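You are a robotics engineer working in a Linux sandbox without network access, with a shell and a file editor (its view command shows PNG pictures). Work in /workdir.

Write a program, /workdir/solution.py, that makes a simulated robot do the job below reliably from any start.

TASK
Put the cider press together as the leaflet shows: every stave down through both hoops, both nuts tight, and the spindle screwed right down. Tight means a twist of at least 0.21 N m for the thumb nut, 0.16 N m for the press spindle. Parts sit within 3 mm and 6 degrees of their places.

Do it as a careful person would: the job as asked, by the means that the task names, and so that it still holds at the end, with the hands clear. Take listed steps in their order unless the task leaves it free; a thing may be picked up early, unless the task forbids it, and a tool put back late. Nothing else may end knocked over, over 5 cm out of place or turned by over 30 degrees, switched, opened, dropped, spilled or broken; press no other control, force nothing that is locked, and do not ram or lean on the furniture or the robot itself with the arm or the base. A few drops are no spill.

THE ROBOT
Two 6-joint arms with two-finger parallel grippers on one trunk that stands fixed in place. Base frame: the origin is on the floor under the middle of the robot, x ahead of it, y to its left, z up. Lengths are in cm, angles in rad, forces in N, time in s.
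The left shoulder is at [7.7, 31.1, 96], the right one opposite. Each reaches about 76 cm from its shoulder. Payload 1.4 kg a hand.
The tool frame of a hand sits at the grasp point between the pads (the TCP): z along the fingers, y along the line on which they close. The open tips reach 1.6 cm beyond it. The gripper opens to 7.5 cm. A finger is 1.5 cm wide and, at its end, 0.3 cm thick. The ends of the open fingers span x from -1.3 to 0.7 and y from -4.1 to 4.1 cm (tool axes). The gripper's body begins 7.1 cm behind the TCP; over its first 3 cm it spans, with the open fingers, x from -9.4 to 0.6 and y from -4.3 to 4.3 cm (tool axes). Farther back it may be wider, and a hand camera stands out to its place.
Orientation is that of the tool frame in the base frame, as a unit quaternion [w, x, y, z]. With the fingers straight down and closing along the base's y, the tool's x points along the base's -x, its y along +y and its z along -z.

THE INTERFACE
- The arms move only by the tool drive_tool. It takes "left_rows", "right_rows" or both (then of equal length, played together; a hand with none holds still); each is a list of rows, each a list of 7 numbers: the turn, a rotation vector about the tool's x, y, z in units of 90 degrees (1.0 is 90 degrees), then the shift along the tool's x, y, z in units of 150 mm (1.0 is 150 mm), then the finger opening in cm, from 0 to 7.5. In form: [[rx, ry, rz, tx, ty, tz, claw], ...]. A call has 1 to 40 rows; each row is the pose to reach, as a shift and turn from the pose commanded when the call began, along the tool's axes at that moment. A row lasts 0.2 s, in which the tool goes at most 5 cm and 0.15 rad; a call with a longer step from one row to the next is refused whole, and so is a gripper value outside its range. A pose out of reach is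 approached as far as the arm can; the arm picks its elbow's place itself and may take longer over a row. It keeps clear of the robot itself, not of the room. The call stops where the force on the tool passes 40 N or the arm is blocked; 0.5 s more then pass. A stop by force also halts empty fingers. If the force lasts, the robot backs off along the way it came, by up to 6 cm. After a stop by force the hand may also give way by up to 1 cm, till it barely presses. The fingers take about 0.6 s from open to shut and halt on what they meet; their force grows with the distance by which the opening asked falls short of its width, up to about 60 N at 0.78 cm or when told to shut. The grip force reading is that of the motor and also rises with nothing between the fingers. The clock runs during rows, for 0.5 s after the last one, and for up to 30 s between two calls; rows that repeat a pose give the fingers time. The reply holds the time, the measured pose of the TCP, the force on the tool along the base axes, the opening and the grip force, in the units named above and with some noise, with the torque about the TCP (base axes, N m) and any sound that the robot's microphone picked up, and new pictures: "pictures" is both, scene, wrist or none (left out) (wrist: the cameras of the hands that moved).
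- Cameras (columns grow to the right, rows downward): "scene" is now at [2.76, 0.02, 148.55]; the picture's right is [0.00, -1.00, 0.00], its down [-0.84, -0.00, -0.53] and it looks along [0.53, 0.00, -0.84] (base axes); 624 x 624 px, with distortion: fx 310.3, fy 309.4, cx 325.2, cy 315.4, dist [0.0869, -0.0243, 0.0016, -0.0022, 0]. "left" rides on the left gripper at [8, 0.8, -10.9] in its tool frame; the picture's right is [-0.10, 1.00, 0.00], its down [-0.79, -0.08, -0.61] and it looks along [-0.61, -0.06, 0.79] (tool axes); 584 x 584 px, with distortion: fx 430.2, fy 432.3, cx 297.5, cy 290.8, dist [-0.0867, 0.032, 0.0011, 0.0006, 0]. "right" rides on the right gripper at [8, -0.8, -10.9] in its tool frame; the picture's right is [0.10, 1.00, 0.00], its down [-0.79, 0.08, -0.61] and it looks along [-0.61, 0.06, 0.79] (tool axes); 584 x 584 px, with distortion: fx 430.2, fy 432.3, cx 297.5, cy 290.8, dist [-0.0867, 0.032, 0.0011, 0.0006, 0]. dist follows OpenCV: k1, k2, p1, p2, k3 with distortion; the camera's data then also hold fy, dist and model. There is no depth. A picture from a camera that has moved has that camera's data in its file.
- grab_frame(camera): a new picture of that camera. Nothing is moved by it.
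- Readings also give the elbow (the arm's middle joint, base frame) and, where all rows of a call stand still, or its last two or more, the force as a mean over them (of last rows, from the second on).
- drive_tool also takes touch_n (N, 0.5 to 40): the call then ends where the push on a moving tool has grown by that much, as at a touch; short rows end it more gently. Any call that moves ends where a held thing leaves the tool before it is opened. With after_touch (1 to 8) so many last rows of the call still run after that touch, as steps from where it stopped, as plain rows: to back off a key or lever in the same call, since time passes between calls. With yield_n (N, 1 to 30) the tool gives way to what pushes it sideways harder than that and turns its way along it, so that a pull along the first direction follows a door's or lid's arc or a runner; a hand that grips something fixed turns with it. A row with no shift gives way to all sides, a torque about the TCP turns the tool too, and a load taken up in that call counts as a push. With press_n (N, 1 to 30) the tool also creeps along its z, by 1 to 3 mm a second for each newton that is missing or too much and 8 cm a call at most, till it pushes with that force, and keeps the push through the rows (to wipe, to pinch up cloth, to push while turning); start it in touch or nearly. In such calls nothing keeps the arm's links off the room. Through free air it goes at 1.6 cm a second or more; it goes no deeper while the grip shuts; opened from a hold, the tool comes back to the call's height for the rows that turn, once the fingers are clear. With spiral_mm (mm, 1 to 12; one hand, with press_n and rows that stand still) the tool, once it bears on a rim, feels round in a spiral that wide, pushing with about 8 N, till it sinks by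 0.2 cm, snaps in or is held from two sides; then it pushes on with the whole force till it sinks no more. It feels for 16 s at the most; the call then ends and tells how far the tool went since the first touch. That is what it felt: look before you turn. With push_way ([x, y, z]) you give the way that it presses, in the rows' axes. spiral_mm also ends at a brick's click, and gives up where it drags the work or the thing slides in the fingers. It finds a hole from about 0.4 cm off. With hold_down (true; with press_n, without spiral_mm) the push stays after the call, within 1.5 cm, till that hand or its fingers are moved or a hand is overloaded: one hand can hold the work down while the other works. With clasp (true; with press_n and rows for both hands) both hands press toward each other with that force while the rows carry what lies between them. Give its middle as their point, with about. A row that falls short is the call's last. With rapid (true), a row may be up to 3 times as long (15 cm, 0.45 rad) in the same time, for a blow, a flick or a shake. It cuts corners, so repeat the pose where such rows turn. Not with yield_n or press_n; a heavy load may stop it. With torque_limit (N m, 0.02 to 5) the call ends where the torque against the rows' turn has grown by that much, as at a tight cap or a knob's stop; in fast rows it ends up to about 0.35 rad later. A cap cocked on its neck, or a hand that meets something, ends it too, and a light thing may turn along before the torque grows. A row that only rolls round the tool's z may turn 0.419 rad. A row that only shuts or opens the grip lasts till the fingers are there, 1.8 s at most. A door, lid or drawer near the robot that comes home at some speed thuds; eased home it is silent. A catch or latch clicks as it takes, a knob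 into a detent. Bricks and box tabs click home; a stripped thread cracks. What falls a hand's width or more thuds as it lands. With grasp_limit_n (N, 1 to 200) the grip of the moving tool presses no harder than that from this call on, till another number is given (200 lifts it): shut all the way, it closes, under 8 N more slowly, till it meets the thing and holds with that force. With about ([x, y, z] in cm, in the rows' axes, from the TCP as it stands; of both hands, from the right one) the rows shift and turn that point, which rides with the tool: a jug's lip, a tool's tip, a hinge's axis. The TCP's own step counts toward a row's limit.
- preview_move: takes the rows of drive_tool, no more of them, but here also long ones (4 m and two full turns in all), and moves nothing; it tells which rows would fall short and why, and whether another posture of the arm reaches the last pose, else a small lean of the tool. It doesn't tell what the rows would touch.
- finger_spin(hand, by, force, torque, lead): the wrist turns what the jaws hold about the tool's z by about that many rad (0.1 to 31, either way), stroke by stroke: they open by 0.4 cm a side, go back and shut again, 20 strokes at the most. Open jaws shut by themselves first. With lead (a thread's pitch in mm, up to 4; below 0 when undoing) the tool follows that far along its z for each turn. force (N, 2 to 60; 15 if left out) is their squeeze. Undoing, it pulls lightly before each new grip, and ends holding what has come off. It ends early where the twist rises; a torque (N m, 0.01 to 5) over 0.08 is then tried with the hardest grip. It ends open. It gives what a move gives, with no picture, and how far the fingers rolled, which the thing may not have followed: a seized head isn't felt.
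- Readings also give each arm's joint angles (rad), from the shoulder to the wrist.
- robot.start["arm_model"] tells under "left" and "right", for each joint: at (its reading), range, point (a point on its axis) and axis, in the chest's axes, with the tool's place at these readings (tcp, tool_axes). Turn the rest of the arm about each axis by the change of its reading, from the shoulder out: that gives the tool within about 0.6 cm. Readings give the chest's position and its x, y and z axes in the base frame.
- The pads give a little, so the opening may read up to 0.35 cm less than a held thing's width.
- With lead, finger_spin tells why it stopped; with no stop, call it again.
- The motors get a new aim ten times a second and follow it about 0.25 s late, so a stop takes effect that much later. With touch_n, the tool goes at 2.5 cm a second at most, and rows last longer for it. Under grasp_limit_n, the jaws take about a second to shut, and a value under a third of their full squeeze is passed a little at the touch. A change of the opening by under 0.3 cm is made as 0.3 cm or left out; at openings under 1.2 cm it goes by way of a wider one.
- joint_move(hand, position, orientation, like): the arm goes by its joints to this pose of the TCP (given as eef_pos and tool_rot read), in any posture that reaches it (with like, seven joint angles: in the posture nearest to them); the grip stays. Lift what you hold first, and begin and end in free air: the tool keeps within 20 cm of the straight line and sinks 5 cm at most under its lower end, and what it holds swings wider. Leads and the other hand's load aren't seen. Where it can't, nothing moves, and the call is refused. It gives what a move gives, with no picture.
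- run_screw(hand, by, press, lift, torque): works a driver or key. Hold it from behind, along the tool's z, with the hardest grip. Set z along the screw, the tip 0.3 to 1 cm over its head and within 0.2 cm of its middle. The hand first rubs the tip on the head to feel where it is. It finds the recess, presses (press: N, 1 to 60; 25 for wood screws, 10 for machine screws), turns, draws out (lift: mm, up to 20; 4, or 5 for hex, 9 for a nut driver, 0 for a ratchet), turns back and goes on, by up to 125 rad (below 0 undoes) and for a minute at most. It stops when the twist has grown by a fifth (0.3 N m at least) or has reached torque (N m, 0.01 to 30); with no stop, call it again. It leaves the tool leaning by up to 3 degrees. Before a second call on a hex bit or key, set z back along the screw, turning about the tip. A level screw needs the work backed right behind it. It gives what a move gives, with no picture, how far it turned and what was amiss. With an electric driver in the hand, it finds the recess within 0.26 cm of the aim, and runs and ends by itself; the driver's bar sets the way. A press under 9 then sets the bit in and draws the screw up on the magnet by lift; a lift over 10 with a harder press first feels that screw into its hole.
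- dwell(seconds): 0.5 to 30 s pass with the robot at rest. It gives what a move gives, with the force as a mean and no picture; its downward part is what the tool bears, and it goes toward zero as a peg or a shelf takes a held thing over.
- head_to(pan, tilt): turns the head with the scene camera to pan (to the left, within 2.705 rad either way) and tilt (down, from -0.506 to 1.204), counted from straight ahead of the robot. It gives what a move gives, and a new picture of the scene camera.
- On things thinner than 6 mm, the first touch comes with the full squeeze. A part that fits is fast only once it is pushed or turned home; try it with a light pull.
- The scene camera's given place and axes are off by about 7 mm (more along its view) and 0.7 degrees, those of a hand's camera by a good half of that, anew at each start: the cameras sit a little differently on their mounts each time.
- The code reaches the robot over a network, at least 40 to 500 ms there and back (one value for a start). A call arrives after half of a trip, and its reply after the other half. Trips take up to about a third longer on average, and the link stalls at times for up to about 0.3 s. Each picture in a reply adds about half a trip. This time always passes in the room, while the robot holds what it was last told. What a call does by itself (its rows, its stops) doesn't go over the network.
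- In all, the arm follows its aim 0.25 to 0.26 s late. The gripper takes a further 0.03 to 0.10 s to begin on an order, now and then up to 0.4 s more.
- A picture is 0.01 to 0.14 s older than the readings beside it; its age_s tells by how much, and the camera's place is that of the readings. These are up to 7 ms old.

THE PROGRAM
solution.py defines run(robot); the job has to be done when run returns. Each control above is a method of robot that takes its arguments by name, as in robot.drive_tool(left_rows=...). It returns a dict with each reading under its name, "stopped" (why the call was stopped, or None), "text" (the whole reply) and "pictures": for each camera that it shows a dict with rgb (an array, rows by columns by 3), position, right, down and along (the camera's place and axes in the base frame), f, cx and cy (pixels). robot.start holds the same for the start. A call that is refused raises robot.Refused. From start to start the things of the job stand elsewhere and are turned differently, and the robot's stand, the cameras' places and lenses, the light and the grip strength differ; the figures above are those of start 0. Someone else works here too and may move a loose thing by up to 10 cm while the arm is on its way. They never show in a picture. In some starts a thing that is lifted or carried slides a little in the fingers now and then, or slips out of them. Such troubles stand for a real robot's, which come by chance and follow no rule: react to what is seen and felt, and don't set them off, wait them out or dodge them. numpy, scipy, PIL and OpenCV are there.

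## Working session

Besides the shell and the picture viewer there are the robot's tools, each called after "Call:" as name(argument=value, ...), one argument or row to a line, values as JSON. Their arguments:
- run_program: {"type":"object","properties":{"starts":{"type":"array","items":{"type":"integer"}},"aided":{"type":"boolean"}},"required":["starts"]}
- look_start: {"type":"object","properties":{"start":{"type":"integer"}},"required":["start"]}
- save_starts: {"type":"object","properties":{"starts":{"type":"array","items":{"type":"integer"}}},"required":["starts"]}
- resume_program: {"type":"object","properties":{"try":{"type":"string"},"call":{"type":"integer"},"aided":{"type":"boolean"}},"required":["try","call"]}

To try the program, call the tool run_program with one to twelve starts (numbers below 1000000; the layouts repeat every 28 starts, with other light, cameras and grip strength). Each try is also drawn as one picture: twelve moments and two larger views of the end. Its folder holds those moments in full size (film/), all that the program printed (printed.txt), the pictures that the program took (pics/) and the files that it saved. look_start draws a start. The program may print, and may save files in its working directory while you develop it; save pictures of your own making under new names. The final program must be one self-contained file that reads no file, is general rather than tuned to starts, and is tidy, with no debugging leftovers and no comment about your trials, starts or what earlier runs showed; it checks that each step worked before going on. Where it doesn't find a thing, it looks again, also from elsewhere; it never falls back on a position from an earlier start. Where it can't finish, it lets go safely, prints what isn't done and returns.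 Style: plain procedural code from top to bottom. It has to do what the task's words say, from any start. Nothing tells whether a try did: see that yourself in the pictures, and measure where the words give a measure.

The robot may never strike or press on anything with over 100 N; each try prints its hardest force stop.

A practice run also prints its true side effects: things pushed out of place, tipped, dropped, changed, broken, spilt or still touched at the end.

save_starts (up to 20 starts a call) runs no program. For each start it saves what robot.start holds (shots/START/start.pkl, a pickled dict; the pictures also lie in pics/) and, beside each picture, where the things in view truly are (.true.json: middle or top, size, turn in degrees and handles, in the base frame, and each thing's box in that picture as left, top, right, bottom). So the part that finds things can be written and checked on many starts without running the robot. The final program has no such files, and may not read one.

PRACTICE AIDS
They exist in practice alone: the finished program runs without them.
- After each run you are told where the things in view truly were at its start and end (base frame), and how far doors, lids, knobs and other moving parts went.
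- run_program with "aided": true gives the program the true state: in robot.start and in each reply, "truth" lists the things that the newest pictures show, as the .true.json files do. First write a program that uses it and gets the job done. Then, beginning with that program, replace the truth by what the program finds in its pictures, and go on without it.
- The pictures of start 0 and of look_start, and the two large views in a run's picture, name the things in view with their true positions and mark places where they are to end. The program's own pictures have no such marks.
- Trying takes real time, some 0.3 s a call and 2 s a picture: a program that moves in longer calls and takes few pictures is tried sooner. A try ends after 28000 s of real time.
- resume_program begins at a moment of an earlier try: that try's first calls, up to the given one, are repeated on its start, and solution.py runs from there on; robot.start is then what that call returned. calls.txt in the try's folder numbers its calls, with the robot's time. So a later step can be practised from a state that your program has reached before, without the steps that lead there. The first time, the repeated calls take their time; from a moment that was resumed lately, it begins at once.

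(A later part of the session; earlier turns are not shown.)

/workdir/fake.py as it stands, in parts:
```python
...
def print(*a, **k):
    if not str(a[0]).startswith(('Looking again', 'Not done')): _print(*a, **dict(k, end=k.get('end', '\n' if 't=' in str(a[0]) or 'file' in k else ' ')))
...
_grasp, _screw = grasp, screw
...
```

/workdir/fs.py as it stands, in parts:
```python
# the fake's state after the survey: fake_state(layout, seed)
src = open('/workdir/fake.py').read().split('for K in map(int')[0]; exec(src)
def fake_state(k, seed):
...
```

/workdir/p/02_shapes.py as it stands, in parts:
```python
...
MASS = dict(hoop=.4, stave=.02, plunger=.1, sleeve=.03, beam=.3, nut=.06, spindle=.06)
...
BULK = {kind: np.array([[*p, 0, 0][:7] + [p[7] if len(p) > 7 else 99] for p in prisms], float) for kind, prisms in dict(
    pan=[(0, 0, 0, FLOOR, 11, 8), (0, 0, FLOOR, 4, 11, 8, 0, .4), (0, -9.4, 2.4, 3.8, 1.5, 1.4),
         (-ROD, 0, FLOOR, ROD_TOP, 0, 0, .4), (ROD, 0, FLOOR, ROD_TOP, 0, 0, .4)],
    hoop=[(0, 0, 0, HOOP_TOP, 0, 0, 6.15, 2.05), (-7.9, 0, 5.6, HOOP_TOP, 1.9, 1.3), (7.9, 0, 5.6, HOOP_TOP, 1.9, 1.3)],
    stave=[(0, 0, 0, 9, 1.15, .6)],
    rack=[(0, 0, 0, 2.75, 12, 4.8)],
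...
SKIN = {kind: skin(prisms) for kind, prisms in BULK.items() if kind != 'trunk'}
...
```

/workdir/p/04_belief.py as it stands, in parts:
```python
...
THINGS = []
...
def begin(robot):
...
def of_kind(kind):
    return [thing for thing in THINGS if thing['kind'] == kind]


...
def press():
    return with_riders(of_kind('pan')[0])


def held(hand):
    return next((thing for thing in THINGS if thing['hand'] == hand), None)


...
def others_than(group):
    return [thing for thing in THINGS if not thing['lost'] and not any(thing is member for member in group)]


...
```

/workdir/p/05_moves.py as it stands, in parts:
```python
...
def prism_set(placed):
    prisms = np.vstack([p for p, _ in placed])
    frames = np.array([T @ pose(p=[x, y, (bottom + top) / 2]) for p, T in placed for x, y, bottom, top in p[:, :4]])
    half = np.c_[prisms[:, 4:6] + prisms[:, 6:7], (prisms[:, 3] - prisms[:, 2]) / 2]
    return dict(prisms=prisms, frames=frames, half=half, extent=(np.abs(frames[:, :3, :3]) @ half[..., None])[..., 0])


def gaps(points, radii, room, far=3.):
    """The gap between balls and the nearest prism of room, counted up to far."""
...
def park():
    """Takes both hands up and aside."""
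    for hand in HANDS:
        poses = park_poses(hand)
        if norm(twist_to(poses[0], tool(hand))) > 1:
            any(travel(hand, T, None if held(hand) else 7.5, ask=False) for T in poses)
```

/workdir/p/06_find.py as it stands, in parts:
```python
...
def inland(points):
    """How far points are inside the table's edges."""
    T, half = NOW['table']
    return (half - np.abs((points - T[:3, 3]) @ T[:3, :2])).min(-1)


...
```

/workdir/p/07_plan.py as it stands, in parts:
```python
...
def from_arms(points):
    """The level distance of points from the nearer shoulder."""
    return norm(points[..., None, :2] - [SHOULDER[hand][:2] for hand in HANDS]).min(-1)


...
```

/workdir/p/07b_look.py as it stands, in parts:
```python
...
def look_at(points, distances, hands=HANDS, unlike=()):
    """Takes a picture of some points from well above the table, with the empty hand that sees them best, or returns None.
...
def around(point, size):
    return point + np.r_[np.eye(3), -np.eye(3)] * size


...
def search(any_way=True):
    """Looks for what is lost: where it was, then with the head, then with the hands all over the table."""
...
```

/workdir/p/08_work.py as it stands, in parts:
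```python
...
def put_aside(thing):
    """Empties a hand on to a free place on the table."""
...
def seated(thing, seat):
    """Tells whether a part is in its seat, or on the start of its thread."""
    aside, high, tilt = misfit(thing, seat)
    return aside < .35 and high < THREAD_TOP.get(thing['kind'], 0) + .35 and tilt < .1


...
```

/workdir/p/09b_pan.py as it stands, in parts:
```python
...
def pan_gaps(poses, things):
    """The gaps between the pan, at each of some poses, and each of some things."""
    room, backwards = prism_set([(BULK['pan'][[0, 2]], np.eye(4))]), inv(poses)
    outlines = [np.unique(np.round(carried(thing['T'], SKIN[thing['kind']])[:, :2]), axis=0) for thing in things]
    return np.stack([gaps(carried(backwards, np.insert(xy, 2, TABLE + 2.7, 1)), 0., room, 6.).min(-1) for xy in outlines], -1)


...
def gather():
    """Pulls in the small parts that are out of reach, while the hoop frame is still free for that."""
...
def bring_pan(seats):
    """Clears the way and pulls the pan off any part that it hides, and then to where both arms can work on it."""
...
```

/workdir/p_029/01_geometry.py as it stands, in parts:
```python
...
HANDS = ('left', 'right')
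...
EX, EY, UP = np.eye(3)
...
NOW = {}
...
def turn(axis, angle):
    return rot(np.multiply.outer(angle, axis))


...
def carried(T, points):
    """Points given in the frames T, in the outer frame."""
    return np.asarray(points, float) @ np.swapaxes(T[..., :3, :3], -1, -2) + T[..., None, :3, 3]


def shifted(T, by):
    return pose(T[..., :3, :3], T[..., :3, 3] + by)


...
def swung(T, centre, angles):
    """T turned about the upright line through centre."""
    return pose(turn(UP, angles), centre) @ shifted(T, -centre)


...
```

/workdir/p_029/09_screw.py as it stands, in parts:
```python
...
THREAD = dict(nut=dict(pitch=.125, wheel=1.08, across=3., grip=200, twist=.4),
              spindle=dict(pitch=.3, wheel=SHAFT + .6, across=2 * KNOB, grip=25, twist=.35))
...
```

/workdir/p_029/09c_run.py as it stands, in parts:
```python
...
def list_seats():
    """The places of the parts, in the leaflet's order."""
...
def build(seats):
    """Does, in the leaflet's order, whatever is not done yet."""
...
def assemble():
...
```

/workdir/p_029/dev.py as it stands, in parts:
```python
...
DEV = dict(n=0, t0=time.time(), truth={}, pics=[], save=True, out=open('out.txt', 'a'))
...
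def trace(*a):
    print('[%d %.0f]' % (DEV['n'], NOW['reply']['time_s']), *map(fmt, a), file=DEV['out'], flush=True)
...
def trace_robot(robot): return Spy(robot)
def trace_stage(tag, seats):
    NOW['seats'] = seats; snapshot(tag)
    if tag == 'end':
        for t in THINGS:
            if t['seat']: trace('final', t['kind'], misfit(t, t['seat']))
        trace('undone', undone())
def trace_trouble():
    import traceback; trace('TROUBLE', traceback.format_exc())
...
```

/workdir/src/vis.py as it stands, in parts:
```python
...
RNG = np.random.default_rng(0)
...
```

```bash
cd /workdir && cat p/09b_pan.py p/09c_run.py p/dev.py; cat mk.sh fk.sh ev.sh
```

```text
# ---------------------------------------------------------------- bringing the pan within reach

# Pulled by a rod, the pan swings round a point this far behind that rod.
TRAIL = 23.
FEET = np.transpose(grid([-9.26, 9.26], [-6.25, 6.25], [0]))
ROD_GRIPS = grips([([0, 0, z], ALL_ROUND, .78, .02 * z) for z in (6.5, 8.5, 10.5)], np.arange(52.5, 91, 7.5), -1.4)


def trailed(T, rod, ways):
    """The poses that the pan passes when the rod at x = rod is pulled straight by each of ways."""
    share = np.linspace(0, 1, 7)[1:, None]
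    off = wrapped(heading(rod * T[:3, 0]) - heading(ways))
    turned = 2 * np.arctan(np.tan(off / 2) * np.exp(-share * norm(ways) / TRAIL)) - off
    return shifted(swung(T, carried(T, [rod * EX])[0], turned), share[..., None] * ways)


def awkwardness(T, reaches=()):
    """How hard the work is with the pan at the poses T.

    It should be near both arms, with the rods askew to the nearer one, and clear of an arm that reaches past it.
    """
    rack = of_kind('rack')[0]['T'][:3, 3]
    main = min(HANDS, key=lambda hand: norm(rack - SHOULDER[hand]))
    near, far = ((T[..., :3, 3] - SHOULDER[hand])[..., :2] for hand in (main, OTHER[main]))
    askew = np.abs(wrapped(heading(T[..., :3, 0]) - heading(near), np.pi))
    turned = 14 * np.maximum(askew - 1.08, 0) + 9 * np.maximum(.45 - askew, 0)
    cost = np.maximum(np.abs(norm(near) - 41) - 6, 0) + .35 * np.clip(norm(far) - 52, 0, 18) + turned * np.clip((norm(near) - 42) / 6, 0, 1)
    for points, radii in reaches:
        cost = cost + 8 * np.maximum(2.5 - gaps(carried(inv(T), points), radii, prism_set([(BULK['pan'], np.eye(4))])).min(-1), 0)
    return cost


def pan_gaps(poses, things):
    """The gaps between the pan, at each of some poses, and each of some things."""
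    room, backwards = prism_set([(BULK['pan'][[0, 2]], np.eye(4))]), inv(poses)
    outlines = [np.unique(np.round(carried(thing['T'], SKIN[thing['kind']])[:, :2]), axis=0) for thing in things]
    return np.stack([gaps(carried(backwards, np.insert(xy, 2, TABLE + 2.7, 1)), 0., room, 6.).min(-1) for xy in outlines], -1)


def drag_plan(T, rod, way):
    """The best hand and grip for pulling the pan from T by a rod, or None. Loose parts that are in the way do not count."""
    pan, best = of_kind('pan')[0], None
    grip, across, cost = ROD_GRIPS
    grip, passed = shifted(grip, rod * EX), trailed(T, rod, way[None])[:, 0]
    others = standing([pan] + [thing for thing in THINGS if thing.get('in the way')])
    for hand in HANDS:
        worth = pick_ease(hand, pan, T, T @ grip, across + 1, prism_set(others + [(BULK['pan'], T)]))
        for share, P in zip(np.linspace(0, 1, 7)[1:], passed):
            good = np.flatnonzero(worth > 0)
            tools = shifted(T @ grip[good], share * way)
            room = prism_set(others + [(np.delete(BULK['pan'], 3 + (rod > 0), 0), P)])
            worth[good] = np.minimum(worth[good], np.minimum(ease(hand, np.array([tools, backed(tools, APPROACH)])).min(0) - .05,
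                                                             clearance(hand, tools, 3., room) - .8))
        worth = np.where(worth > 0, worth - cost, -9)
        if worth.max() > (best['worth'] if best else -9):
            best = dict(worth=worth.max(), hand=hand, grip=grip[worth.argmax()], across=.78)
    return best


def plan_drags(price, reaches):
    """The best series of up to three pulls [(rod, way, poses passed)], and the loose parts that would be in their way.

    Each such part adds a price to the awkwardness.
    """
    pan = of_kind('pan')[0]
    things = [thing for thing in others_than([pan]) if not thing['on']]
    fixed = np.array([thing['kind'] not in MASS for thing in things])
    least = np.minimum(np.where(fixed, 2., 3.), pan_gaps(pan['T'], things) - .3)
    towards, far = grid(np.radians(np.arange(0, 360, 15)), [3, 6, 9, 12, 15, 19])
    ways = turn(UP, towards)[:, :, 0] * far[:, None]
    best = awkwardness(pan['T'], reaches), pan['T'], [], np.zeros(len(things), bool)
    series = [best]
    for count in (1, 2, 3):
        longer = []
        for _, T, drags, met in series:
            for rod in (-ROD, ROD):
                poses = trailed(T, rod, ways)
                hit = (pan_gaps(poses, things) < least).any(0) | met
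                footing = inland(carried(poses, FEET)).min((0, 2)) > min(3.5, inland(carried(pan['T'], FEET)).min() - .2)
                cost = awkwardness(poses[-1], reaches) + 1.2 * count + price * hit.sum(1) + .02 * far
                longer += [(cost[i], poses[-1, i], drags + [(rod, ways[i], poses[:, i])], hit[i])
                           for i in np.flatnonzero(footing & ~hit[:, fixed].any(1))]
        series = []
        for item in sorted(longer, key=lambda item: item[0] - price * item[3].sum() / 2)[:300]:
            if len(series) < 8 and all(norm(twist_to(item[1], other[1]) * [1, 1, 0, 0, 0, 10]) > 3 for other in series):
                for thing, met in zip(things, item[3]):
                    thing['in the way'] = met
                if drag_plan(item[2][-2][2][-1] if count > 1 else pan['T'], *item[2][-1][:2]):
                    series.append(item)
        best = min([best] + series, key=lambda item: item[0])
    for thing in things:
        thing['in the way'] = False
    return best[2], [thing for thing, met in zip(things, best[3]) if met]


def drag(rod, way):
    """Pulls the pan by one of its rods, and finds where it has got to."""
    pan = of_kind('pan')[0]
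    plan = drag_plan(pan['T'], rod, way)
    trace('DRAG', rod, way, plan and (plan['hand'], plan['worth']))
    if plan and grasp(pan, plan):
        hand, start = plan['hand'], tool(plan['hand'])
        make_way(OTHER[hand], as_partner(hand, shifted(start, np.outer([0, .5, 1], way))))
        # The hand lifts a little, so that it cannot wedge the pan against the table, and then makes up for its own give.
        if not glide(hand, shifted(aimed(hand), way + .6 * unit(way) + .7 * UP), .8, free=False):
            short = (start - tool(hand))[:3, 3] * [1, 1, 0] + way + .5 * unit(way)
            glide(hand, shifted(aimed(hand), unit(short) * min(norm(short), 2.5)), .5, free=False)
        trace('pulled', NOW['reply'][hand + '_wrist_force'], twist_to(aimed(hand), tool(hand)))
        glide(hand, tool(hand), free=False)
        moved = (tool(hand) - start)[:3, 3] * [1, 1, 0]
        set_jaws(hand, 3.)
        settle_thing(pan, trailed(pan['T'], rod, moved[None])[-1, 0], spread(.8, .08, 0, 0))
        glide(hand, backed(aimed(hand), APPROACH))
        lose(pan)
    search()
    trace('pan at', pan['T'][:3, 3], pan['was'] and twist_to(pan['was'][0], pan['T']), awkwardness(pan['T']))


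def clear_for(drags, in_the_way, seats):
    """Moves the parts that the pan would run into or that the finished press would hide."""
    pan, start = of_kind('pan')[0], of_kind('pan')[0]['T']
    end = drags[-1][2][-1] if drags else start
    for thing in loose_parts():
        pan['T'], NOW['ghosts'] = end, [(BULK['press'], end)] * (thing['kind'] != 'hoop')
        needed = any(thing is other for other in in_the_way) or best_pick(thing)[0] < .08
        NOW['ghosts'] += [(BULK['pan'], T) for _, _, poses in drags for T in poses] + [(BULK['pan'], start)]
        places = free_places(thing, RESTS[thing['kind']][0], 40) if needed else []
        NOW['ghosts'], pan['T'] = [], start
        places, pan['T'] = places if needed and best_pick(thing)[0] > 0 else [], end
        onward = [max((plan['worth'] for seat in seats[thing['kind']] if (plan := seat_plan(thing, seat, T))), default=-1) for T in places]
        pan['T'] = start
        options = pick_options(thing, thing['T'], ANY_GRIPS)
        plans = [(min(plan['worth'], worth), plan) for T, worth in zip(places, onward) if (plan := best_put(thing, options, alike(thing['kind'], T)))]
        trace('clear', thing['kind'], needed, len(places), len(plans))
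        if plans:
            relay(thing, max(plans, key=lambda item: item[0])[1])
            search()
            start = pan['T']


def gather():
    """Pulls in the small parts that are out of reach, while the hoop frame is still free for that."""
    for thing in of_kind('nut') + of_kind('sleeve'):
        for _ in range(4):
            if from_arms(pivot(thing)) > 66 and best_pick(thing, [other for other in THINGS if other is not thing])[0] < .12:
                try:
                    lasso(thing)
                except InterruptedError as mishap:
                    print('Looking again:', mishap)
                search()


def bring_pan(seats):
    """Clears the way and pulls the pan off any part that it hides, and then to where both arms can work on it."""
    pan = of_kind('pan')[0]
    for _ in range(3):
        picks = [best_pick(thing, [pan]) for thing in loose_parts() if best_pick(thing)[0] < 0]
        reaches = [balls for worth, balls in picks if worth > 0]
        drags, in_the_way = plan_drags(1.5, reaches)
        trace('DRAGS', len(reaches), awkwardness(of_kind('pan')[0]['T']), [(rod, way[:2]) for rod, way, _ in drags], drags and awkwardness(drags[-1][2][-1]), [t['kind'] for t in in_the_way])
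        clear_for(drags, in_the_way, seats)
        for _ in range(5):
            drags = plan_drags(99., reaches)[0]
            if not drags:
                break
            drag(*drags[0][:2])
        if not reaches and (awkwardness(pan['T']) < 9 or not in_the_way):
            return


# ---------------------------------------------------------------- the job

def list_seats():
    """The places of the parts, in the leaflet's order."""
    pan, hoop = of_kind('pan')[0], of_kind('hoop')[0]

    def on_pan(z, places=(0,)):
        return [dict(on=pan, T=pose(p=[x, 0, z])) for x in places]

    slots = [dict(on=hoop, T=pose(turn(UP, a + np.pi / 2), turn(UP, a) @ (SLOT * EX))) for a in np.arange(10) * np.pi / 5]
    return dict(hoop=on_pan(FLOOR), stave=slots, plunger=on_pan(FLOOR), sleeve=on_pan(FLOOR + HOOP_TOP, (-ROD, ROD)),
                beam=on_pan(14.8), nut=on_pan(16.68, (-ROD, ROD)), spindle=on_pan(13.55))


def hardest_first(slots):
    """Sorts the slots by how hard each would be to fill between the staves of all the others."""
    stave = min(of_kind('stave'), key=lambda thing: from_arms(pivot(thing)))
    worth = []
    for slot in slots:
        NOW['ghosts'] = [(BULK['stave'], seat_pose(other)) for other in slots if other is not slot]
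        plan = seat_plan(stave, slot, stave['T'])
        worth.append(plan['worth'] if plan else -9)
    NOW['ghosts'] = []
    trace('slots', worth)
    return [slots[i] for i in np.argsort(worth)]


def build(seats):
    """Does, in the leaflet's order, whatever is not done yet."""
    for kind in ('hoop', 'stave', 'plunger', 'sleeve', 'beam', 'nut'):
        fill(kind, hardest_first(seats[kind]) if kind == 'stave' else seats[kind])
        trace_stage(kind, seats)
    # A nut that is tightened alone would tip the hoops, so both are run down first.
    first, second = of_kind('nut')
    screw_home(first, False)
    screw_home(second, True)
    screw_home(first, True)
    trace_stage('tight', seats)
    fill('spindle', seats['spindle'])
    trace_stage('spindle', seats)
    screw_home(of_kind('spindle')[0], True)


def assemble():
    survey()
    seats = list_seats()
    trace_stage('survey', seats)
    gather()
    bring_pan(seats)
    gather()
    trace_stage('pan', seats)
    for _ in range(8):
        try:
            return build(seats)
        except InterruptedError as mishap:
            print('Looking again:', mishap)


def undone():
    """What is still wrong with the press."""
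    parts = [thing for thing in THINGS if thing['kind'] in MASS]
    wrong = [thing['kind'] + ' not in place' for thing in parts if not thing['seat'] or not seated(thing, thing['seat'])]
    return wrong + [thing['kind'] + ' not tight' for thing in parts if thing['kind'] in THREAD and not thing.get('tight')]


def run(robot):
    robot = trace_robot(robot)
    begin(robot)
    try:
        assemble()
        for hand in HANDS:
            look_at(around(of_kind('pan')[0]['T'][:3, 3] + 11 * UP, 6), [28, 34], [hand])
    except (RuntimeError, robot.Refused) as trouble:
        print('Stopped:', trouble)
        trace_trouble()
        NOW['ghosts'] = []
        for hand in HANDS:
            try:
                if held(hand):
                    put_aside(held(hand))
            except (RuntimeError, InterruptedError, robot.Refused) as trouble:
                print('Stopped:', trouble)
    park()
    trace_stage('end', None)
    print('Not done: ' + ', '.join(undone()) if undone() else 'The press is put together.')


import pickle, time, os, sys
np.set_printoptions(precision=2, suppress=True, linewidth=200, formatter={'float': lambda x: '%.2f' % x})
DEV = dict(n=0, t0=time.time(), truth={}, pics=[], save=True, out=open('out.txt', 'a'))
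NAMES = {'press pan': 'pan', 'hoop frame': 'hoop', 'stave': 'stave', 'wooden plunger': 'plunger', 'crossbeam': 'beam', 'spacer sleeve': 'sleeve', 'thumb nut': 'nut', 'press spindle': 'spindle'}
MIDDLE = dict(pan=[0, -1.4, 9], hoop=[0, 0, 3.1], stave=[0, 0, 4.5], plunger=[0, 0, 5.25], beam=[0, 0, 1.15], sleeve=[0, 0, 2.8], nut=[0, 0, .8], spindle=[0, 0, 4.05])
def fmt(a):
    if isinstance(a, (float, np.floating)): return '%.2f' % a
    if isinstance(a, (tuple, list)): return '(' + ' '.join(fmt(x) for x in a) + ')'
    return str(a)
def trace(*a):
    print('[%d %.0f]' % (DEV['n'], NOW['reply']['time_s']), *map(fmt, a), file=DEV['out'], flush=True)
def trace_play(commands, reply, stopped, options):
    if stopped: trace('STOP', list(commands), stopped[:150], [reply[h + '_wrist_force'] for h in commands])
def trace_match(cams, edges, w, shift): DEV['match'] = cams, edges, w, shift
def overlay(cam, edge, w, shift):
    im = cv2.resize(cam['rgb'][..., ::-1].astype(np.uint8), None, fx=2, fy=2, interpolation=cv2.INTER_CUBIC)
    for p, wi in zip((edge['uv'] + edge['n'] * shift[:, None] + .5) * 2 - .5, w):
        cv2.circle(im, (int(p[0] * 16), int(p[1] * 16)), 18, (255, 80, 0) if wi > .25 else (0, 255, 255), -1, cv2.LINE_AA, 4)
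    return im if cam['name'] == 'scene' else im[::-1, ::-1]
def trace_see(cams, group, points, worth, u):
    DEV['fits'] = DEV.get('fits', 0) + 1
    trace('  see%d' % DEV['fits'], '+'.join(c['name'][0] for c in cams), ' '.join('%s:%d/%.2f' % (t['kind'][:3], n, w) for t, n, w in zip(group, points, worth) if n or t is group[0]), '|u|=%.1f' % norm(u))
    if DEV['save'] and points.sum():
        _, edges, w, shift = DEV['match']; cut = np.cumsum([len(e['uv']) for e in edges])[:-1]
        os.makedirs('o', exist_ok=True)
        cv2.imwrite('o/%03d.jpg' % DEV['fits'], np.hstack([overlay(*a) for a in zip(cams, edges, np.split(w, cut), np.split(shift, cut))]), [cv2.IMWRITE_JPEG_QUALITY, 80])
def truth_of(thing):
    c = carried(where(thing), [MIDDLE.get(thing['kind'], [0, 0, 0])])[0]
    cand = [t for t in DEV.get('last_truth', []) if NAMES.get(t['name']) == thing['kind']]
    if cand:
        t = min(cand, key=lambda t: norm(np.array(t['centre']) - c)); return np.array(t['centre']) - c, t.get('tilt')
def trace_belief(group):
    t = truth_of(group[0])
    if t and group[0]['kind'] != 'pan':
        p = truth_of(of_kind('pan')[0]); trace('    truth-belief', group[0]['kind'], t[0], 'tilt', t[1], 'pan', p and p[0])
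class Spy:
    def __init__(self, robot): self.robot, self.start, self.Refused = robot, robot.start, robot.Refused; DEV['last_truth'] = robot.start.get('truth', [])
    def __getattr__(self, name):
        def call(**k):
            DEV['n'] += 1; r = getattr(self.robot, name)(**k)
            if r.get('truth'): DEV['last_truth'] = r['truth']
            extra = {a: b for a, b in r.items() if 'sound' in a or 'heard' in a or 'micro' in a}
            if extra: trace('SOUND', extra)
            for a in r:
                if a not in DEV.setdefault('keys', set(self.start)): DEV['keys'].add(a); trace('newkey', a, str(r[a])[:80])
            return r
        return call
def snapshot(tag):
    pickle.dump(dict(n=DEV['n'], NOW={k: v for k, v in NOW.items() if k != 'robot'}, STATE=STATE, COV=COV, THINGS=THINGS, MOUNT=MOUNT), open('snap_%s.pkl' % tag, 'wb'))
    trace('SNAPSHOT', tag, 'call', DEV['n'], 'real %.0f cpu %.0f' % (time.time() - DEV['t0'], time.process_time()))
def restore(robot, path):
    d = widen(pickle.load(open(path, 'rb'))); NOW.update(d['NOW'], robot=robot); STATE[:] = d['STATE']; COV[:] = d['COV']; THINGS[:] = d['THINGS']; MOUNT.update(d['MOUNT']); DEV['n'] = d['n']
def trace_arms():
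    for h in HANDS:
        x = STATE[AT[h]]; d = np.degrees
        trace(h, 'base', x[:3], d(x[3:6]), 'zeros', d(x[ZEROS]), 'give', d(x[GIVE]), 'tool', x[TOOL][:3], d(x[TOOL][3:]), 'mount', MOUNT[h][:3, 3])
def trace_spot(kind, T, like, edges, propped, gap, possible):
    DEV.setdefault('spots', []).append((kind, T, like, edges, propped, possible)); trace('    spot', kind, carried(T, [MIDDLE.get(kind, [0, 0, 0])])[0], 'yaw %.0f tilt %.0f' % (np.degrees(heading(T[:3, 0])), np.degrees(np.arccos(np.clip(T[2, 2], -1, 1)))), like, edges, 'P' * propped, gap, '' if possible else 'no')
def trace_views(thing, cams, any_way):
    if any_way and DEV['save']:
        DEV['views'] = DEV.get('views', 0) + 1; trace('  VIEWS', DEV['views'], thing['kind'], [c['name'] for c in cams], [(t['centre'], t.get('tilt')) for t in DEV.get('last_truth', []) if NAMES.get(t['name']) == thing['kind'] and (thing['kind'] != 'stave' or t.get('tilt', 0) > 3)])
        pickle.dump(dict(cams=[{k: v.astype(np.uint8) if k == 'rgb' else v for k, v in c.items() if k not in ('planes', 'looks', 'signs')} for c in cams], index=[t is thing for t in THINGS].index(True), truth=DEV.get('last_truth'),
                         NOW={k: v for k, v in NOW.items() if k not in ('robot', 'reply')}, reply={k: v for k, v in NOW['reply'].items() if k != 'pictures'}, STATE=STATE, COV=COV, THINGS=THINGS, MOUNT=MOUNT), open('views%d.pkl' % DEV['views'], 'wb'))
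def trace_robot(robot): return Spy(robot)
def trace_stage(tag, seats):
    NOW['seats'] = seats; snapshot(tag)
    if tag == 'end':
        for t in THINGS:
            if t['seat']: trace('final', t['kind'], misfit(t, t['seat']))
        trace('undone', undone())
def trace_trouble():
    import traceback; trace('TROUBLE', traceback.format_exc())
def resync(robot, path):
    restore(robot, path)
    for t in THINGS: t.setdefault('tries', 0)
    take_readings(robot.start)
    for h in HANDS: NOW['command'][h] = NOW['reading'][h]; NOW['calm'][h] = 0; NOW['opening'][h] = max(width(h), .1); fade(h, 0.)
    return NOW['seats']
def attempt(f):
    try: f()
    except (RuntimeError, InterruptedError) as e: print('Stopped', e); trace_trouble()
    park(); trace_stage('end', NOW['seats'])
def widen(d):
    """Snapshots of the older, smaller state."""
    if len(d['STATE']) == 64:
        old = np.r_[np.arange(29), 33 + np.arange(29), 66 + np.arange(6 + 6 * 24)]; S, C = np.zeros(len(STATE)), np.zeros(COV.shape)
        S[old[:64]], C[np.ix_(old, old)] = d['STATE'], d['COV']
        for h in HANDS: S[AT[h][MOST]] = np.log(.16); C[AT[h][SHIFT], AT[h][SHIFT]] = .25
        for t in d['THINGS']: t['at'] = t['at'] + 8
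        d.update(STATE=S, COV=C)
    return d
#!/bin/bash
# mk.sh files... : practice build
cd /workdir; cat p/0*.py p/dev.py "$@" > solution.py; python -c "import ast;ast.parse(open('solution.py').read())"; python -m pyflakes solution.py 2>/dev/null | head
#!/bin/bash
# fk.sh layout[:seed]... : fake on two cores
cd /workdir; export OMP_NUM_THREADS=1
printf '%s\n' "$@" | xargs -P 2 -I{} bash -c 'a={}; k=${a%%:*}; [[ $a == *:* ]] && export SEED=${a##*:}; timeout 1500 python fake.py $k > /tmp/fk_$a.txt 2>&1; cat /tmp/fk_$a.txt | tr -d "\n\047" | sed "s/The press is put together./OK/; s/fell \[\] //; s/reach 0//; s/fetch 0 //; s/lasso 0 //" | cut -c1-300; echo' | grep .
#!/bin/bash
# ev.sh run : the main events of a run
grep -E "SNAPSHOT|SLIPPED|RELAY|FETCH|LASSO|STOP|refuted|TROUBLE|not feasible|SEATED.*False|DRAG |VIEWS|SOUND" /workdir/runs/$1/out.txt | awk '{k=$3; if(k==p && (k=="STOP"||k=="VIEWS")){n++; if(n>1) next} else {if(n>1) print "   ... " n-1 " more"; n=0} p=k; print}' | cut -c1-${2:-150}
```

```bash
cd /workdir && cat fake.py; cat lib.py; cat ed.py
```

```text
# kinematic stand-in for the robot: no pictures, perfect tracking. usage: python fake.py layouts...
import os, sys, glob
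os.chdir('/workdir/f')
exec(''.join(open(f).read() for f in sorted(glob.glob('/workdir/p/0*.py'))) + open('/workdir/p/dev.py').read() + open('/workdir/map.py').read())
SLIP = float(os.environ.get('SLIP', 0)); SEED = int(os.environ.get('SEED', 0))
class Refused(Exception): pass
class Fake:
    Refused = Refused
    def __init__(self, k):
        self.start = pickle.load(open(f'/workdir/shots/{k}/start.pkl', 'rb')); self.r = dict(self.start); self.t = 0
        self.T = {h: pose(Rotation.from_quat(np.roll(self.start[h + '_tool_rot'], -1)).as_matrix(), self.start[h + '_eef_pos']) for h in HANDS}
    def drive_tool(self, **k):
        r = dict(self.r); r['stopped'] = None; f = 3 if k.get('rapid') else 1
        for h in HANDS:
            rows = np.array(k.get(h + '_rows', []))
            if not len(rows): continue
            assert len(rows) <= 40 and 0 <= rows[0, 6] <= 7.5
            D = np.concatenate([np.eye(4)[None], pose(rot(rows[:, :3] * np.pi / 2), rows[:, 3:6] * 15)])
            assert norm(np.diff(D[:, :3, 3], axis=0)).max() <= 5 * f and norm(rotvec(D[1:, :3, :3] @ np.swapaxes(D[:-1, :3, :3], 1, 2))).max() <= .15 * f
            T = self.T[h] @ D; s = slack(inverse(h, T[1:])).min()
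            if s < -.01: trace('FAKE out of reach', h, s, sys._getframe(3).f_code.co_name, sys._getframe(4).f_code.co_name)
            slip = held(h) and sys._getframe(3).f_code.co_name == 'travel' and RNG.random() < SLIP
            if slip: T = T[:RNG.integers(2, len(T) + 1)]; held(h)['fell'] = True; r['stopped'] = 'left the tool'
            self.T[h] = T[-1]; r[h + '_eef_pos'] = T[-1, :3, 3]; r[h + '_tool_rot'] = np.roll(Rotation.from_matrix(T[-1, :3, :3]).as_quat(), 1)
            r[h + '_gripper_width'] = rows[-1, 6] if rows[-1, 6] > 0 else (DEV.get('across', 0) - .1) * (not slip); n = len(rows)
            r[h + '_ft_torque'] = [0, 0, .5 * (k.get('grasp_limit_n', 0) > 20)]
        self.t += .2 * n + .7; r['time_s'] = self.t; self.r = r; return r
    def grab_frame(self, camera): self.t += .3; return self.start
def see(cams, teams, company=()):
    group = [t for team, _ in [*teams, (company, 0)] for t in team]
    for t in group: t.update(worth=.6, points=50)
    return True
def review(cam): return cam
def scan(towards): return dict(name='scene')
def spot(thing, cams, any_way):
    if thing.pop('fell', False):
        ways = RESTS[thing['kind']]; room = known_room()
        for k in range(3000):
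            p = pivot(thing) * [1, 1, 0] + RNG.normal(0, 3 + k / 200, 3) * [1, 1, 0]; p[2] = floor_under(p[None])[0]
            T = resting(thing['kind'], ways[RNG.integers(len(ways)) * (thing['kind'] != 'hoop')], p, RNG.uniform(0, 6.3)); P = carried(T, SKIN[thing['kind']])
            if gaps(P, 0., room).min() > -.1 and inland(P).min() > 0: break
        thing['T'] = T; trace('FELL', thing['kind'], T[:3, 3], 'tilt', np.degrees(np.arccos(T[2, 2])), 'gap', gaps(P + UP, 0., room).min())
    elif thing['was']: thing['on'] = thing['was'][1]
    for t in with_riders(thing): t['lost'] = False
    return True
_print = print
def print(*a, **k):
    if not str(a[0]).startswith(('Looking again', 'Not done')): _print(*a, **dict(k, end=k.get('end', '\n' if 't=' in str(a[0]) or 'file' in k else ' ')))
def snapshot(tag):
    DEV['seats'] = NOW['seats'] or DEV.get('seats')
    trace('STAGE', tag, 'cpu %.0f' % (time.process_time() - DEV['cpu']))
    if tag == os.environ.get('UNTIL'): raise RuntimeError('until')
    if tag in ('survey', 'pan', 'end'): DEV['maps'].append(draw_map(THINGS, NOW['table'])[:300, 45:465].copy())
def snap(name): DEV['snaps'] += 1; return dict(name=name, T=tool(name) @ MOUNT[name])
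_grasp, _screw = grasp, screw
def grasp(thing, plan): DEV['across'] = plan['across']; return _grasp(thing, plan)
def screw(thing, tighten): DEV['across'] = THREAD[thing['kind']]['across']; return _screw(thing, tighten)
def survey():
    TH, NOW['table'], NOW['walls'] = pickle.load(open(f'/workdir/d/things{K}.pkl', 'rb')); THINGS[:] = TH
    for i, t in enumerate(THINGS): t.setdefault('was', None); t['tries'] = 0; t['at'] = len(STATE) + 6 * i + np.arange(6)
    THINGS[:] = [t for t in THINGS if not t['lost']]
    if SEED:
        for h in HANDS:
            z = RNG.normal(0, [.055, .03, .04]); STATE[AT[h][ZEROS[3:]]] = z; STATE[AT[h][SHIFT]] += np.array([[24.6, 0, 0], [0, 9, -5], [-3.2, 0, 0]]) @ z + RNG.normal(0, .3, 3)
        for t in THINGS:
            if not t['on']:
                d = RNG.normal(0, .15, 3) * [1, 1, 0]
                for r in with_riders(t): r['T'] = shifted(r['T'], d)
    T, (deep, wide) = NOW['table']; sh = carried(inv(T), list(SHOULDER.values()))[:, 1]
    NOW['walls'] = [(np.array([[x, y, -TABLE, 100, a, b, 0, 99] for x, y, a, b in [(deep + 15, 0, 10, 150)] + [(0, s * max(wide + 15, (s * sh).max() + 55), 150, 10) for s in (-1, 1)]]), T)]
    park()
for K in map(int, sys.argv[1:]):
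    DEV.update(n=0, snaps=0, out=open(f'fake{K}_{SEED}.txt', 'w'), cpu=time.process_time(), maps=[])
    print(K, SEED, end=' '); RNG = np.random.default_rng(K + 100 * SEED); RANDOM = np.random.default_rng(SEED)
    try: run(Fake(K))
    except Exception: import traceback; traceback.print_exc()
    L = open(f'fake{K}_{SEED}.txt').read()
    print('   t=%.0f calls=%d pics=%d cpu=%.0f' % (NOW['reply']['time_s'], DEV['n'], DEV['snaps'], time.process_time() - DEV['cpu']), 'awk %.1f' % awkwardness(of_kind('pan')[0]['T']), 'drags', L.count('DRAG '), 'fetch', L.count('FETCH'), 'lasso', L.count('LASSO'), 'relays', [l.split()[3] for l in L.splitlines() if 'RELAY' in l], 'minworth %.2f' % min([float(l.split()[5]) for l in L.splitlines() if 'PLAN' in l] + [9]), 'drops', [l.split()[7][:3] for l in L.splitlines() if 'PLAN stave' in l and l.split()[7] != '0.00'], 'strokes', [l.split()[5][:-3] for l in L.splitlines() if 'STROKES' in l], 'fell', [l.split()[3] for l in L.splitlines() if 'FELL' in l], 'reach', L.count('FAKE'), flush=True)
    pickle.dump(dict(n=0, NOW={k: v for k, v in NOW.items() if k != 'robot'}, STATE=STATE, COV=COV, THINGS=THINGS, MOUNT=MOUNT, seats=DEV.get('seats')), open(f'end{K}_{SEED}.pkl', 'wb'))
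    im = np.hstack((DEV['maps'] * 3)[:3]); cv2.putText(im, str(K), (5, 25), 0, .8, (0, 0, 0), 2); cv2.imwrite(f'/workdir/v/fake{K}.png', im)
# exec this to get the program's functions for offline work
import os, sys, glob
os.makedirs('/workdir/f', exist_ok=True); os.chdir('/workdir/f')
exec(''.join(open(f).read() for f in sorted(glob.glob('/workdir/p/0*.py'))) + open('/workdir/p/dev.py').read() + open('/workdir/map.py').read())
DEV.update(out=sys.stdout, save=False); NOW['gains'] = dict.fromkeys(AT, 1.)
def load_views(path):
    d = widen(pickle.load(open(path, 'rb'))); NOW.update(d['NOW'], reply=d['reply']); STATE[:] = d['STATE']; COV[:] = d['COV']; THINGS[:] = d['THINGS']; MOUNT.update(d['MOUNT']); DEV['last_truth'] = d['truth']
    cams = []
    for c in d['cams']:
        rgb = c['rgb'].astype(np.float32); planes = np.dstack([rgb.mean(2), rgb[..., 0] - rgb[..., 1], rgb[..., 2] - rgb[..., 1]])
        c = dict(c, rgb=rgb, planes=cv2.GaussianBlur(planes, (0, 0), .7)); T, blind = c['T'], c['blind']
        global camera_pose
        keep = camera_pose; camera_pose = lambda cam: T; add_colours(c); camera_pose = keep; c['blind'] = blind; cams.append(c)
    return THINGS[d['index']], cams
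def load_snap(path):
    d = widen(pickle.load(open(path, 'rb'))); NOW.update(d['NOW']); STATE[:] = d['STATE']; COV[:] = d['COV']; THINGS[:] = d['THINGS']; MOUNT.update(d['MOUNT'])
    return d.get('seats') or NOW.get('seats')
def sub(path, *pairs):
    s = open('/workdir/p/' + path).read()
    for a, b in zip(pairs[::2], pairs[1::2]):
        assert s.count(a) == 1, (path, s.count(a), a)
        s = s.replace(a, b)
    open('/workdir/p/' + path, 'w').write(s)
```

```bash
cd /workdir && cat > e11.py <<'EOF'
from ed import sub
s = open('/workdir/p/09c_run.py').read()
head = s[:s.index('def assemble():')]
tail = '''def assemble(seats):
    """Sets the table up for the work, unless that has begun, and builds the press."""
    search()
    if not of_kind('hoop')[0]['seat']:
        gather()
        bring_pan(seats)
        gather()
    trace_stage('pan', seats)
    build(seats)
    for hand in HANDS:
        look_at(around(of_kind('pan')[0]['T'][:3, 3] + 11 * UP, 6), [28, 34], [hand])


def free_hands():
    """Puts down what the hands hold, and takes them clear."""
    NOW['ghosts'] = []
    for hand in HANDS:
        if held(hand):
            put_aside(held(hand))
    park()


def undone():
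    """What is still wrong with the press."""
    parts = [thing for thing in THINGS if thing['kind'] in MASS]
    wrong = [thing['kind'] + ' not in place' for thing in parts if thing['lost'] or not thing['seat'] or not seated(thing, thing['seat'])]
    return wrong + [thing['kind'] + ' not tight' for thing in parts if thing['kind'] in THREAD and not thing.get('tight')]


def worked(step, *arguments):
    """Does a step of the job, and tells whether it ran to its end."""
    try:
        step(*arguments)
    except (RuntimeError, InterruptedError, NOW['robot'].Refused) as trouble:
        print('Trouble:', trouble)
        trace_trouble()
        return False
    return True


def run(robot):
    robot = trace_robot(robot)
    begin(robot)
    worked(survey)
    seats = list_seats()
    trace_stage('survey', seats)
    for _ in range(5 if NOW['table'] else 0):
        for thing in THINGS:
            thing['tries'] = 0
        done = worked(assemble, seats) and not undone()
        if worked(free_hands) and done:
            break
    trace_stage('end', None)
    print('Not done: ' + ', '.join(undone()) if undone() else 'The press is put together.')
'''
open('/workdir/p/09c_run.py', 'w').write(head + tail)
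EOF
python e11.py; python - <<'EOF'
import re
s = open('/workdir/fake.py').read()
s = s.replace('''_grasp, _screw = grasp, screw
def grasp(thing, plan): DEV['across'] = plan['across']; return _grasp(thing, plan)
''', '''_grasp, _screw, _drag, _let_go = grasp, screw, drag, let_go
MOVE = float(os.environ.get('MOVE', 0))
def grasp(thing, plan):
    DEV['across'] = plan['across']
    if not thing['on'] and thing['kind'] in MASS and not DEV.get('moved') and RNG.random() < MOVE:
        room = prism_set([(BULK[t['kind']], t['T']) for t in others_than([thing]) if not t['hand']])
        for k in range(100):
            T = shifted(thing['T'], turn(UP, RNG.uniform(0, 6.3))[:, 0] * RNG.uniform(5, 10)); P = carried(T, SKIN[thing['kind']])
            if gaps(P, 0., room).min() > 1 and inland(P).min() > 2 and from_arms(T[:3, 3]) < max(68, from_arms(thing['T'][:3, 3])):
                trace('MOVED', thing['kind'], thing['T'][:3, 3], T[:3, 3]); thing['T'] = T; DEV['moved'] = True; return False
    return _grasp(thing, plan)
def drag(rod, way):
    _drag(rod, way); pan = of_kind('pan')[0]
    if SEED:
        T = swung(shifted(pan['T'], RNG.normal(0, .35, 3) * [1, 1, 0]), carried(pan['T'], [rod * EX])[0], RNG.normal(0, .07))
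        if pan_gaps(T, [t for t in others_than([pan]) if not t['on']]).min() > 0: pan['T'] = T
def let_go(hand, T, cov, on=None):
    thing = held(hand); _let_go(hand, T, cov, on)
    if SEED and not on: thing['T'] = swung(shifted(T, RNG.normal(0, .12, 3) * [1, 1, 0]), T[:3, 3], RNG.normal(0, .03))
''')
s = s.replace("        for t in THINGS:\n            if not t['on']:\n                d = RNG.normal(0, .15, 3) * [1, 1, 0]", "        common = RNG.normal(0, .6, 3)\n        for t in THINGS:\n            if not t['on']:\n                d = (common + RNG.normal(0, .15, 3)) * [1, 1, 0]")
s = s.replace("DEV.update(n=0, snaps=0,", "DEV.update(n=0, moved=False, snaps=0,")
s = s.replace("if tag == os.environ.get('UNTIL'): raise RuntimeError('until')", "if tag == os.environ.get('UNTIL'): raise KeyboardInterrupt('until')")
s = s.replace("'fell', [", "'moved', [l.split()[3] for l in L.splitlines() if 'MOVED' in l], 'fell', [")
open('/workdir/fake.py', 'w').write(s)
EOF
sed -i 's/s\/fell \\\[\\\] \/\/;/s\/fell \\[\\] \/\/; s\/moved \\[\\] \/\/;/' fk.sh; cat fk.sh; ./mk.sh; time ./fk.sh 14:1 4:2 2:2 11:2 0:2 12:3
```

```text
#!/bin/bash
# fk.sh layout[:seed]... : fake on two cores
cd /workdir; export OMP_NUM_THREADS=1
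printf '%s\n' "$@" | xargs -P 2 -I{} bash -c 'a={}; k=${a%%:*}; [[ $a == *:* ]] && export SEED=${a##*:}; timeout 1500 python fake.py $k > /tmp/fk_$a.txt 2>&1; cat /tmp/fk_$a.txt | tr -d "\n\047" | sed "s/The press is put together./OK/; s/fell \[\] //; s/moved \[\] //; s/reach 0//; s/fetch 0 //; s/lasso 0 //" | cut -c1-300; echo' | grep .
4 2 OK    t=1188 calls=436 pics=249 cpu=95 awk 5.6 drags 3 lasso 5 relays [plunger, beam, spindle] minworth 0.48 drops [1.2, 1.2] strokes [150, 160, 150, 120] 
14 1 OK    t=1302 calls=482 pics=263 cpu=138 awk 14.2 drags 6 lasso 1 relays [plunger, sleeve, spindle, beam] minworth 0.36 drops [1.8, 1.8, 1.2, 0.6] strokes [120, 200, 120, 140] 
2 2 OK    t=1132 calls=404 pics=232 cpu=60 awk 5.3 drags 3 relays [beam] minworth 0.59 drops [1.2] strokes [130, 180, 130, 130] 
11 2 OK    t=1085 calls=361 pics=213 cpu=50 awk 6.3 drags 0 relays [beam, spindle] minworth 0.57 drops [] strokes [170, 200, 200, 200] 
12 3 OK    t=1016 calls=366 pics=223 cpu=42 awk 5.9 drags 0 relays [hoop, spindle] minworth 0.04 drops [1.8] strokes [120, 200, 120, 160] 
0 2 OK    t=1182 calls=431 pics=244 cpu=81 awk 5.9 drags 4 relays [plunger, spindle, beam] minworth 0.43 drops [1.2, 0.6, 1.2] strokes [150, 160, 150, 120] 
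real	4m1.686s
user	7m43.524s
sys	0m5.615s
```

```bash
cd /workdir && grep -E "LASSO|RELAY|DRAG|STAGE" f/fake4_2.txt | cut -c1-170; cat > bg.sh <<'EOF'
#!/bin/bash
# bg.sh tag layout:seed... : low-priority fakes, one core
cd /workdir; export OMP_NUM_THREADS=1; tag=$1; shift
rm -rf pf; cp -r p pf; sed 's#/workdir/p/#/workdir/pf/#g' fake.py > fake_bg.py
for a in "$@"; do k=${a%%:*}; SEED=${a##*:} timeout 3000 nice -n 19 python fake_bg.py $k 2>&1 | tr -d "\n\047" | sed "s/The press is put together./OK/; s/fell \[\] //; s/moved \[\] //; s/reach 0//; s/fetch 0 //; s/lasso 0 //" | cut -c1-400; echo; done > bg_$tag.txt
EOF
chmod +x bg.sh; MOVE=0.1 SLIP=0.03 nohup ./bg.sh a $(for k in $(seq 0 27); do echo $k:5; done) > /dev/null 2>&1 &
```

```text
[2 7] STAGE survey cpu 0
[2 7] LASSO sleeve None
[2 7] LASSO sleeve None
[2 7] LASSO sleeve None
[2 7] LASSO sleeve None
[2 7] DRAGS 0 24.08 ((-8.50 [-12.00 0.00]) (8.50 [-11.59 -3.11])) 6.47 (plunger)
[2 7] RELAY plunger left 0.92 [43.22 -10.61 74.00] [61.05 38.72 74.00]
[11 31] DRAG -8.50 [-12.00 0.00 0.00] (left 0.02)
[24 64] DRAG 8.50 [0.00 -3.00 0.00] (right 0.02)
[36 90] DRAG 8.50 [-12.00 0.00 0.00] (right 0.02)
[49 122] LASSO sleeve (right 0.58)
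[63 159] STAGE pan cpu 71
[76 193] STAGE hoop cpu 71
[206 537] STAGE stave cpu 79
[218 568] STAGE plunger cpu 79
[244 634] STAGE sleeve cpu 81
[244 634] RELAY beam left 0.41 [71.02 40.89 73.99] [58.44 47.59 74.00]
[267 689] STAGE beam cpu 85
[294 754] STAGE nut cpu 86
[370 999] STAGE tight cpu 88
[372 1006] RELAY spindle left -0.08 [74.41 16.13 76.31] [52.49 41.44 76.29]
[395 1065] STAGE spindle cpu 94
[436 1188] STAGE end cpu 95
```

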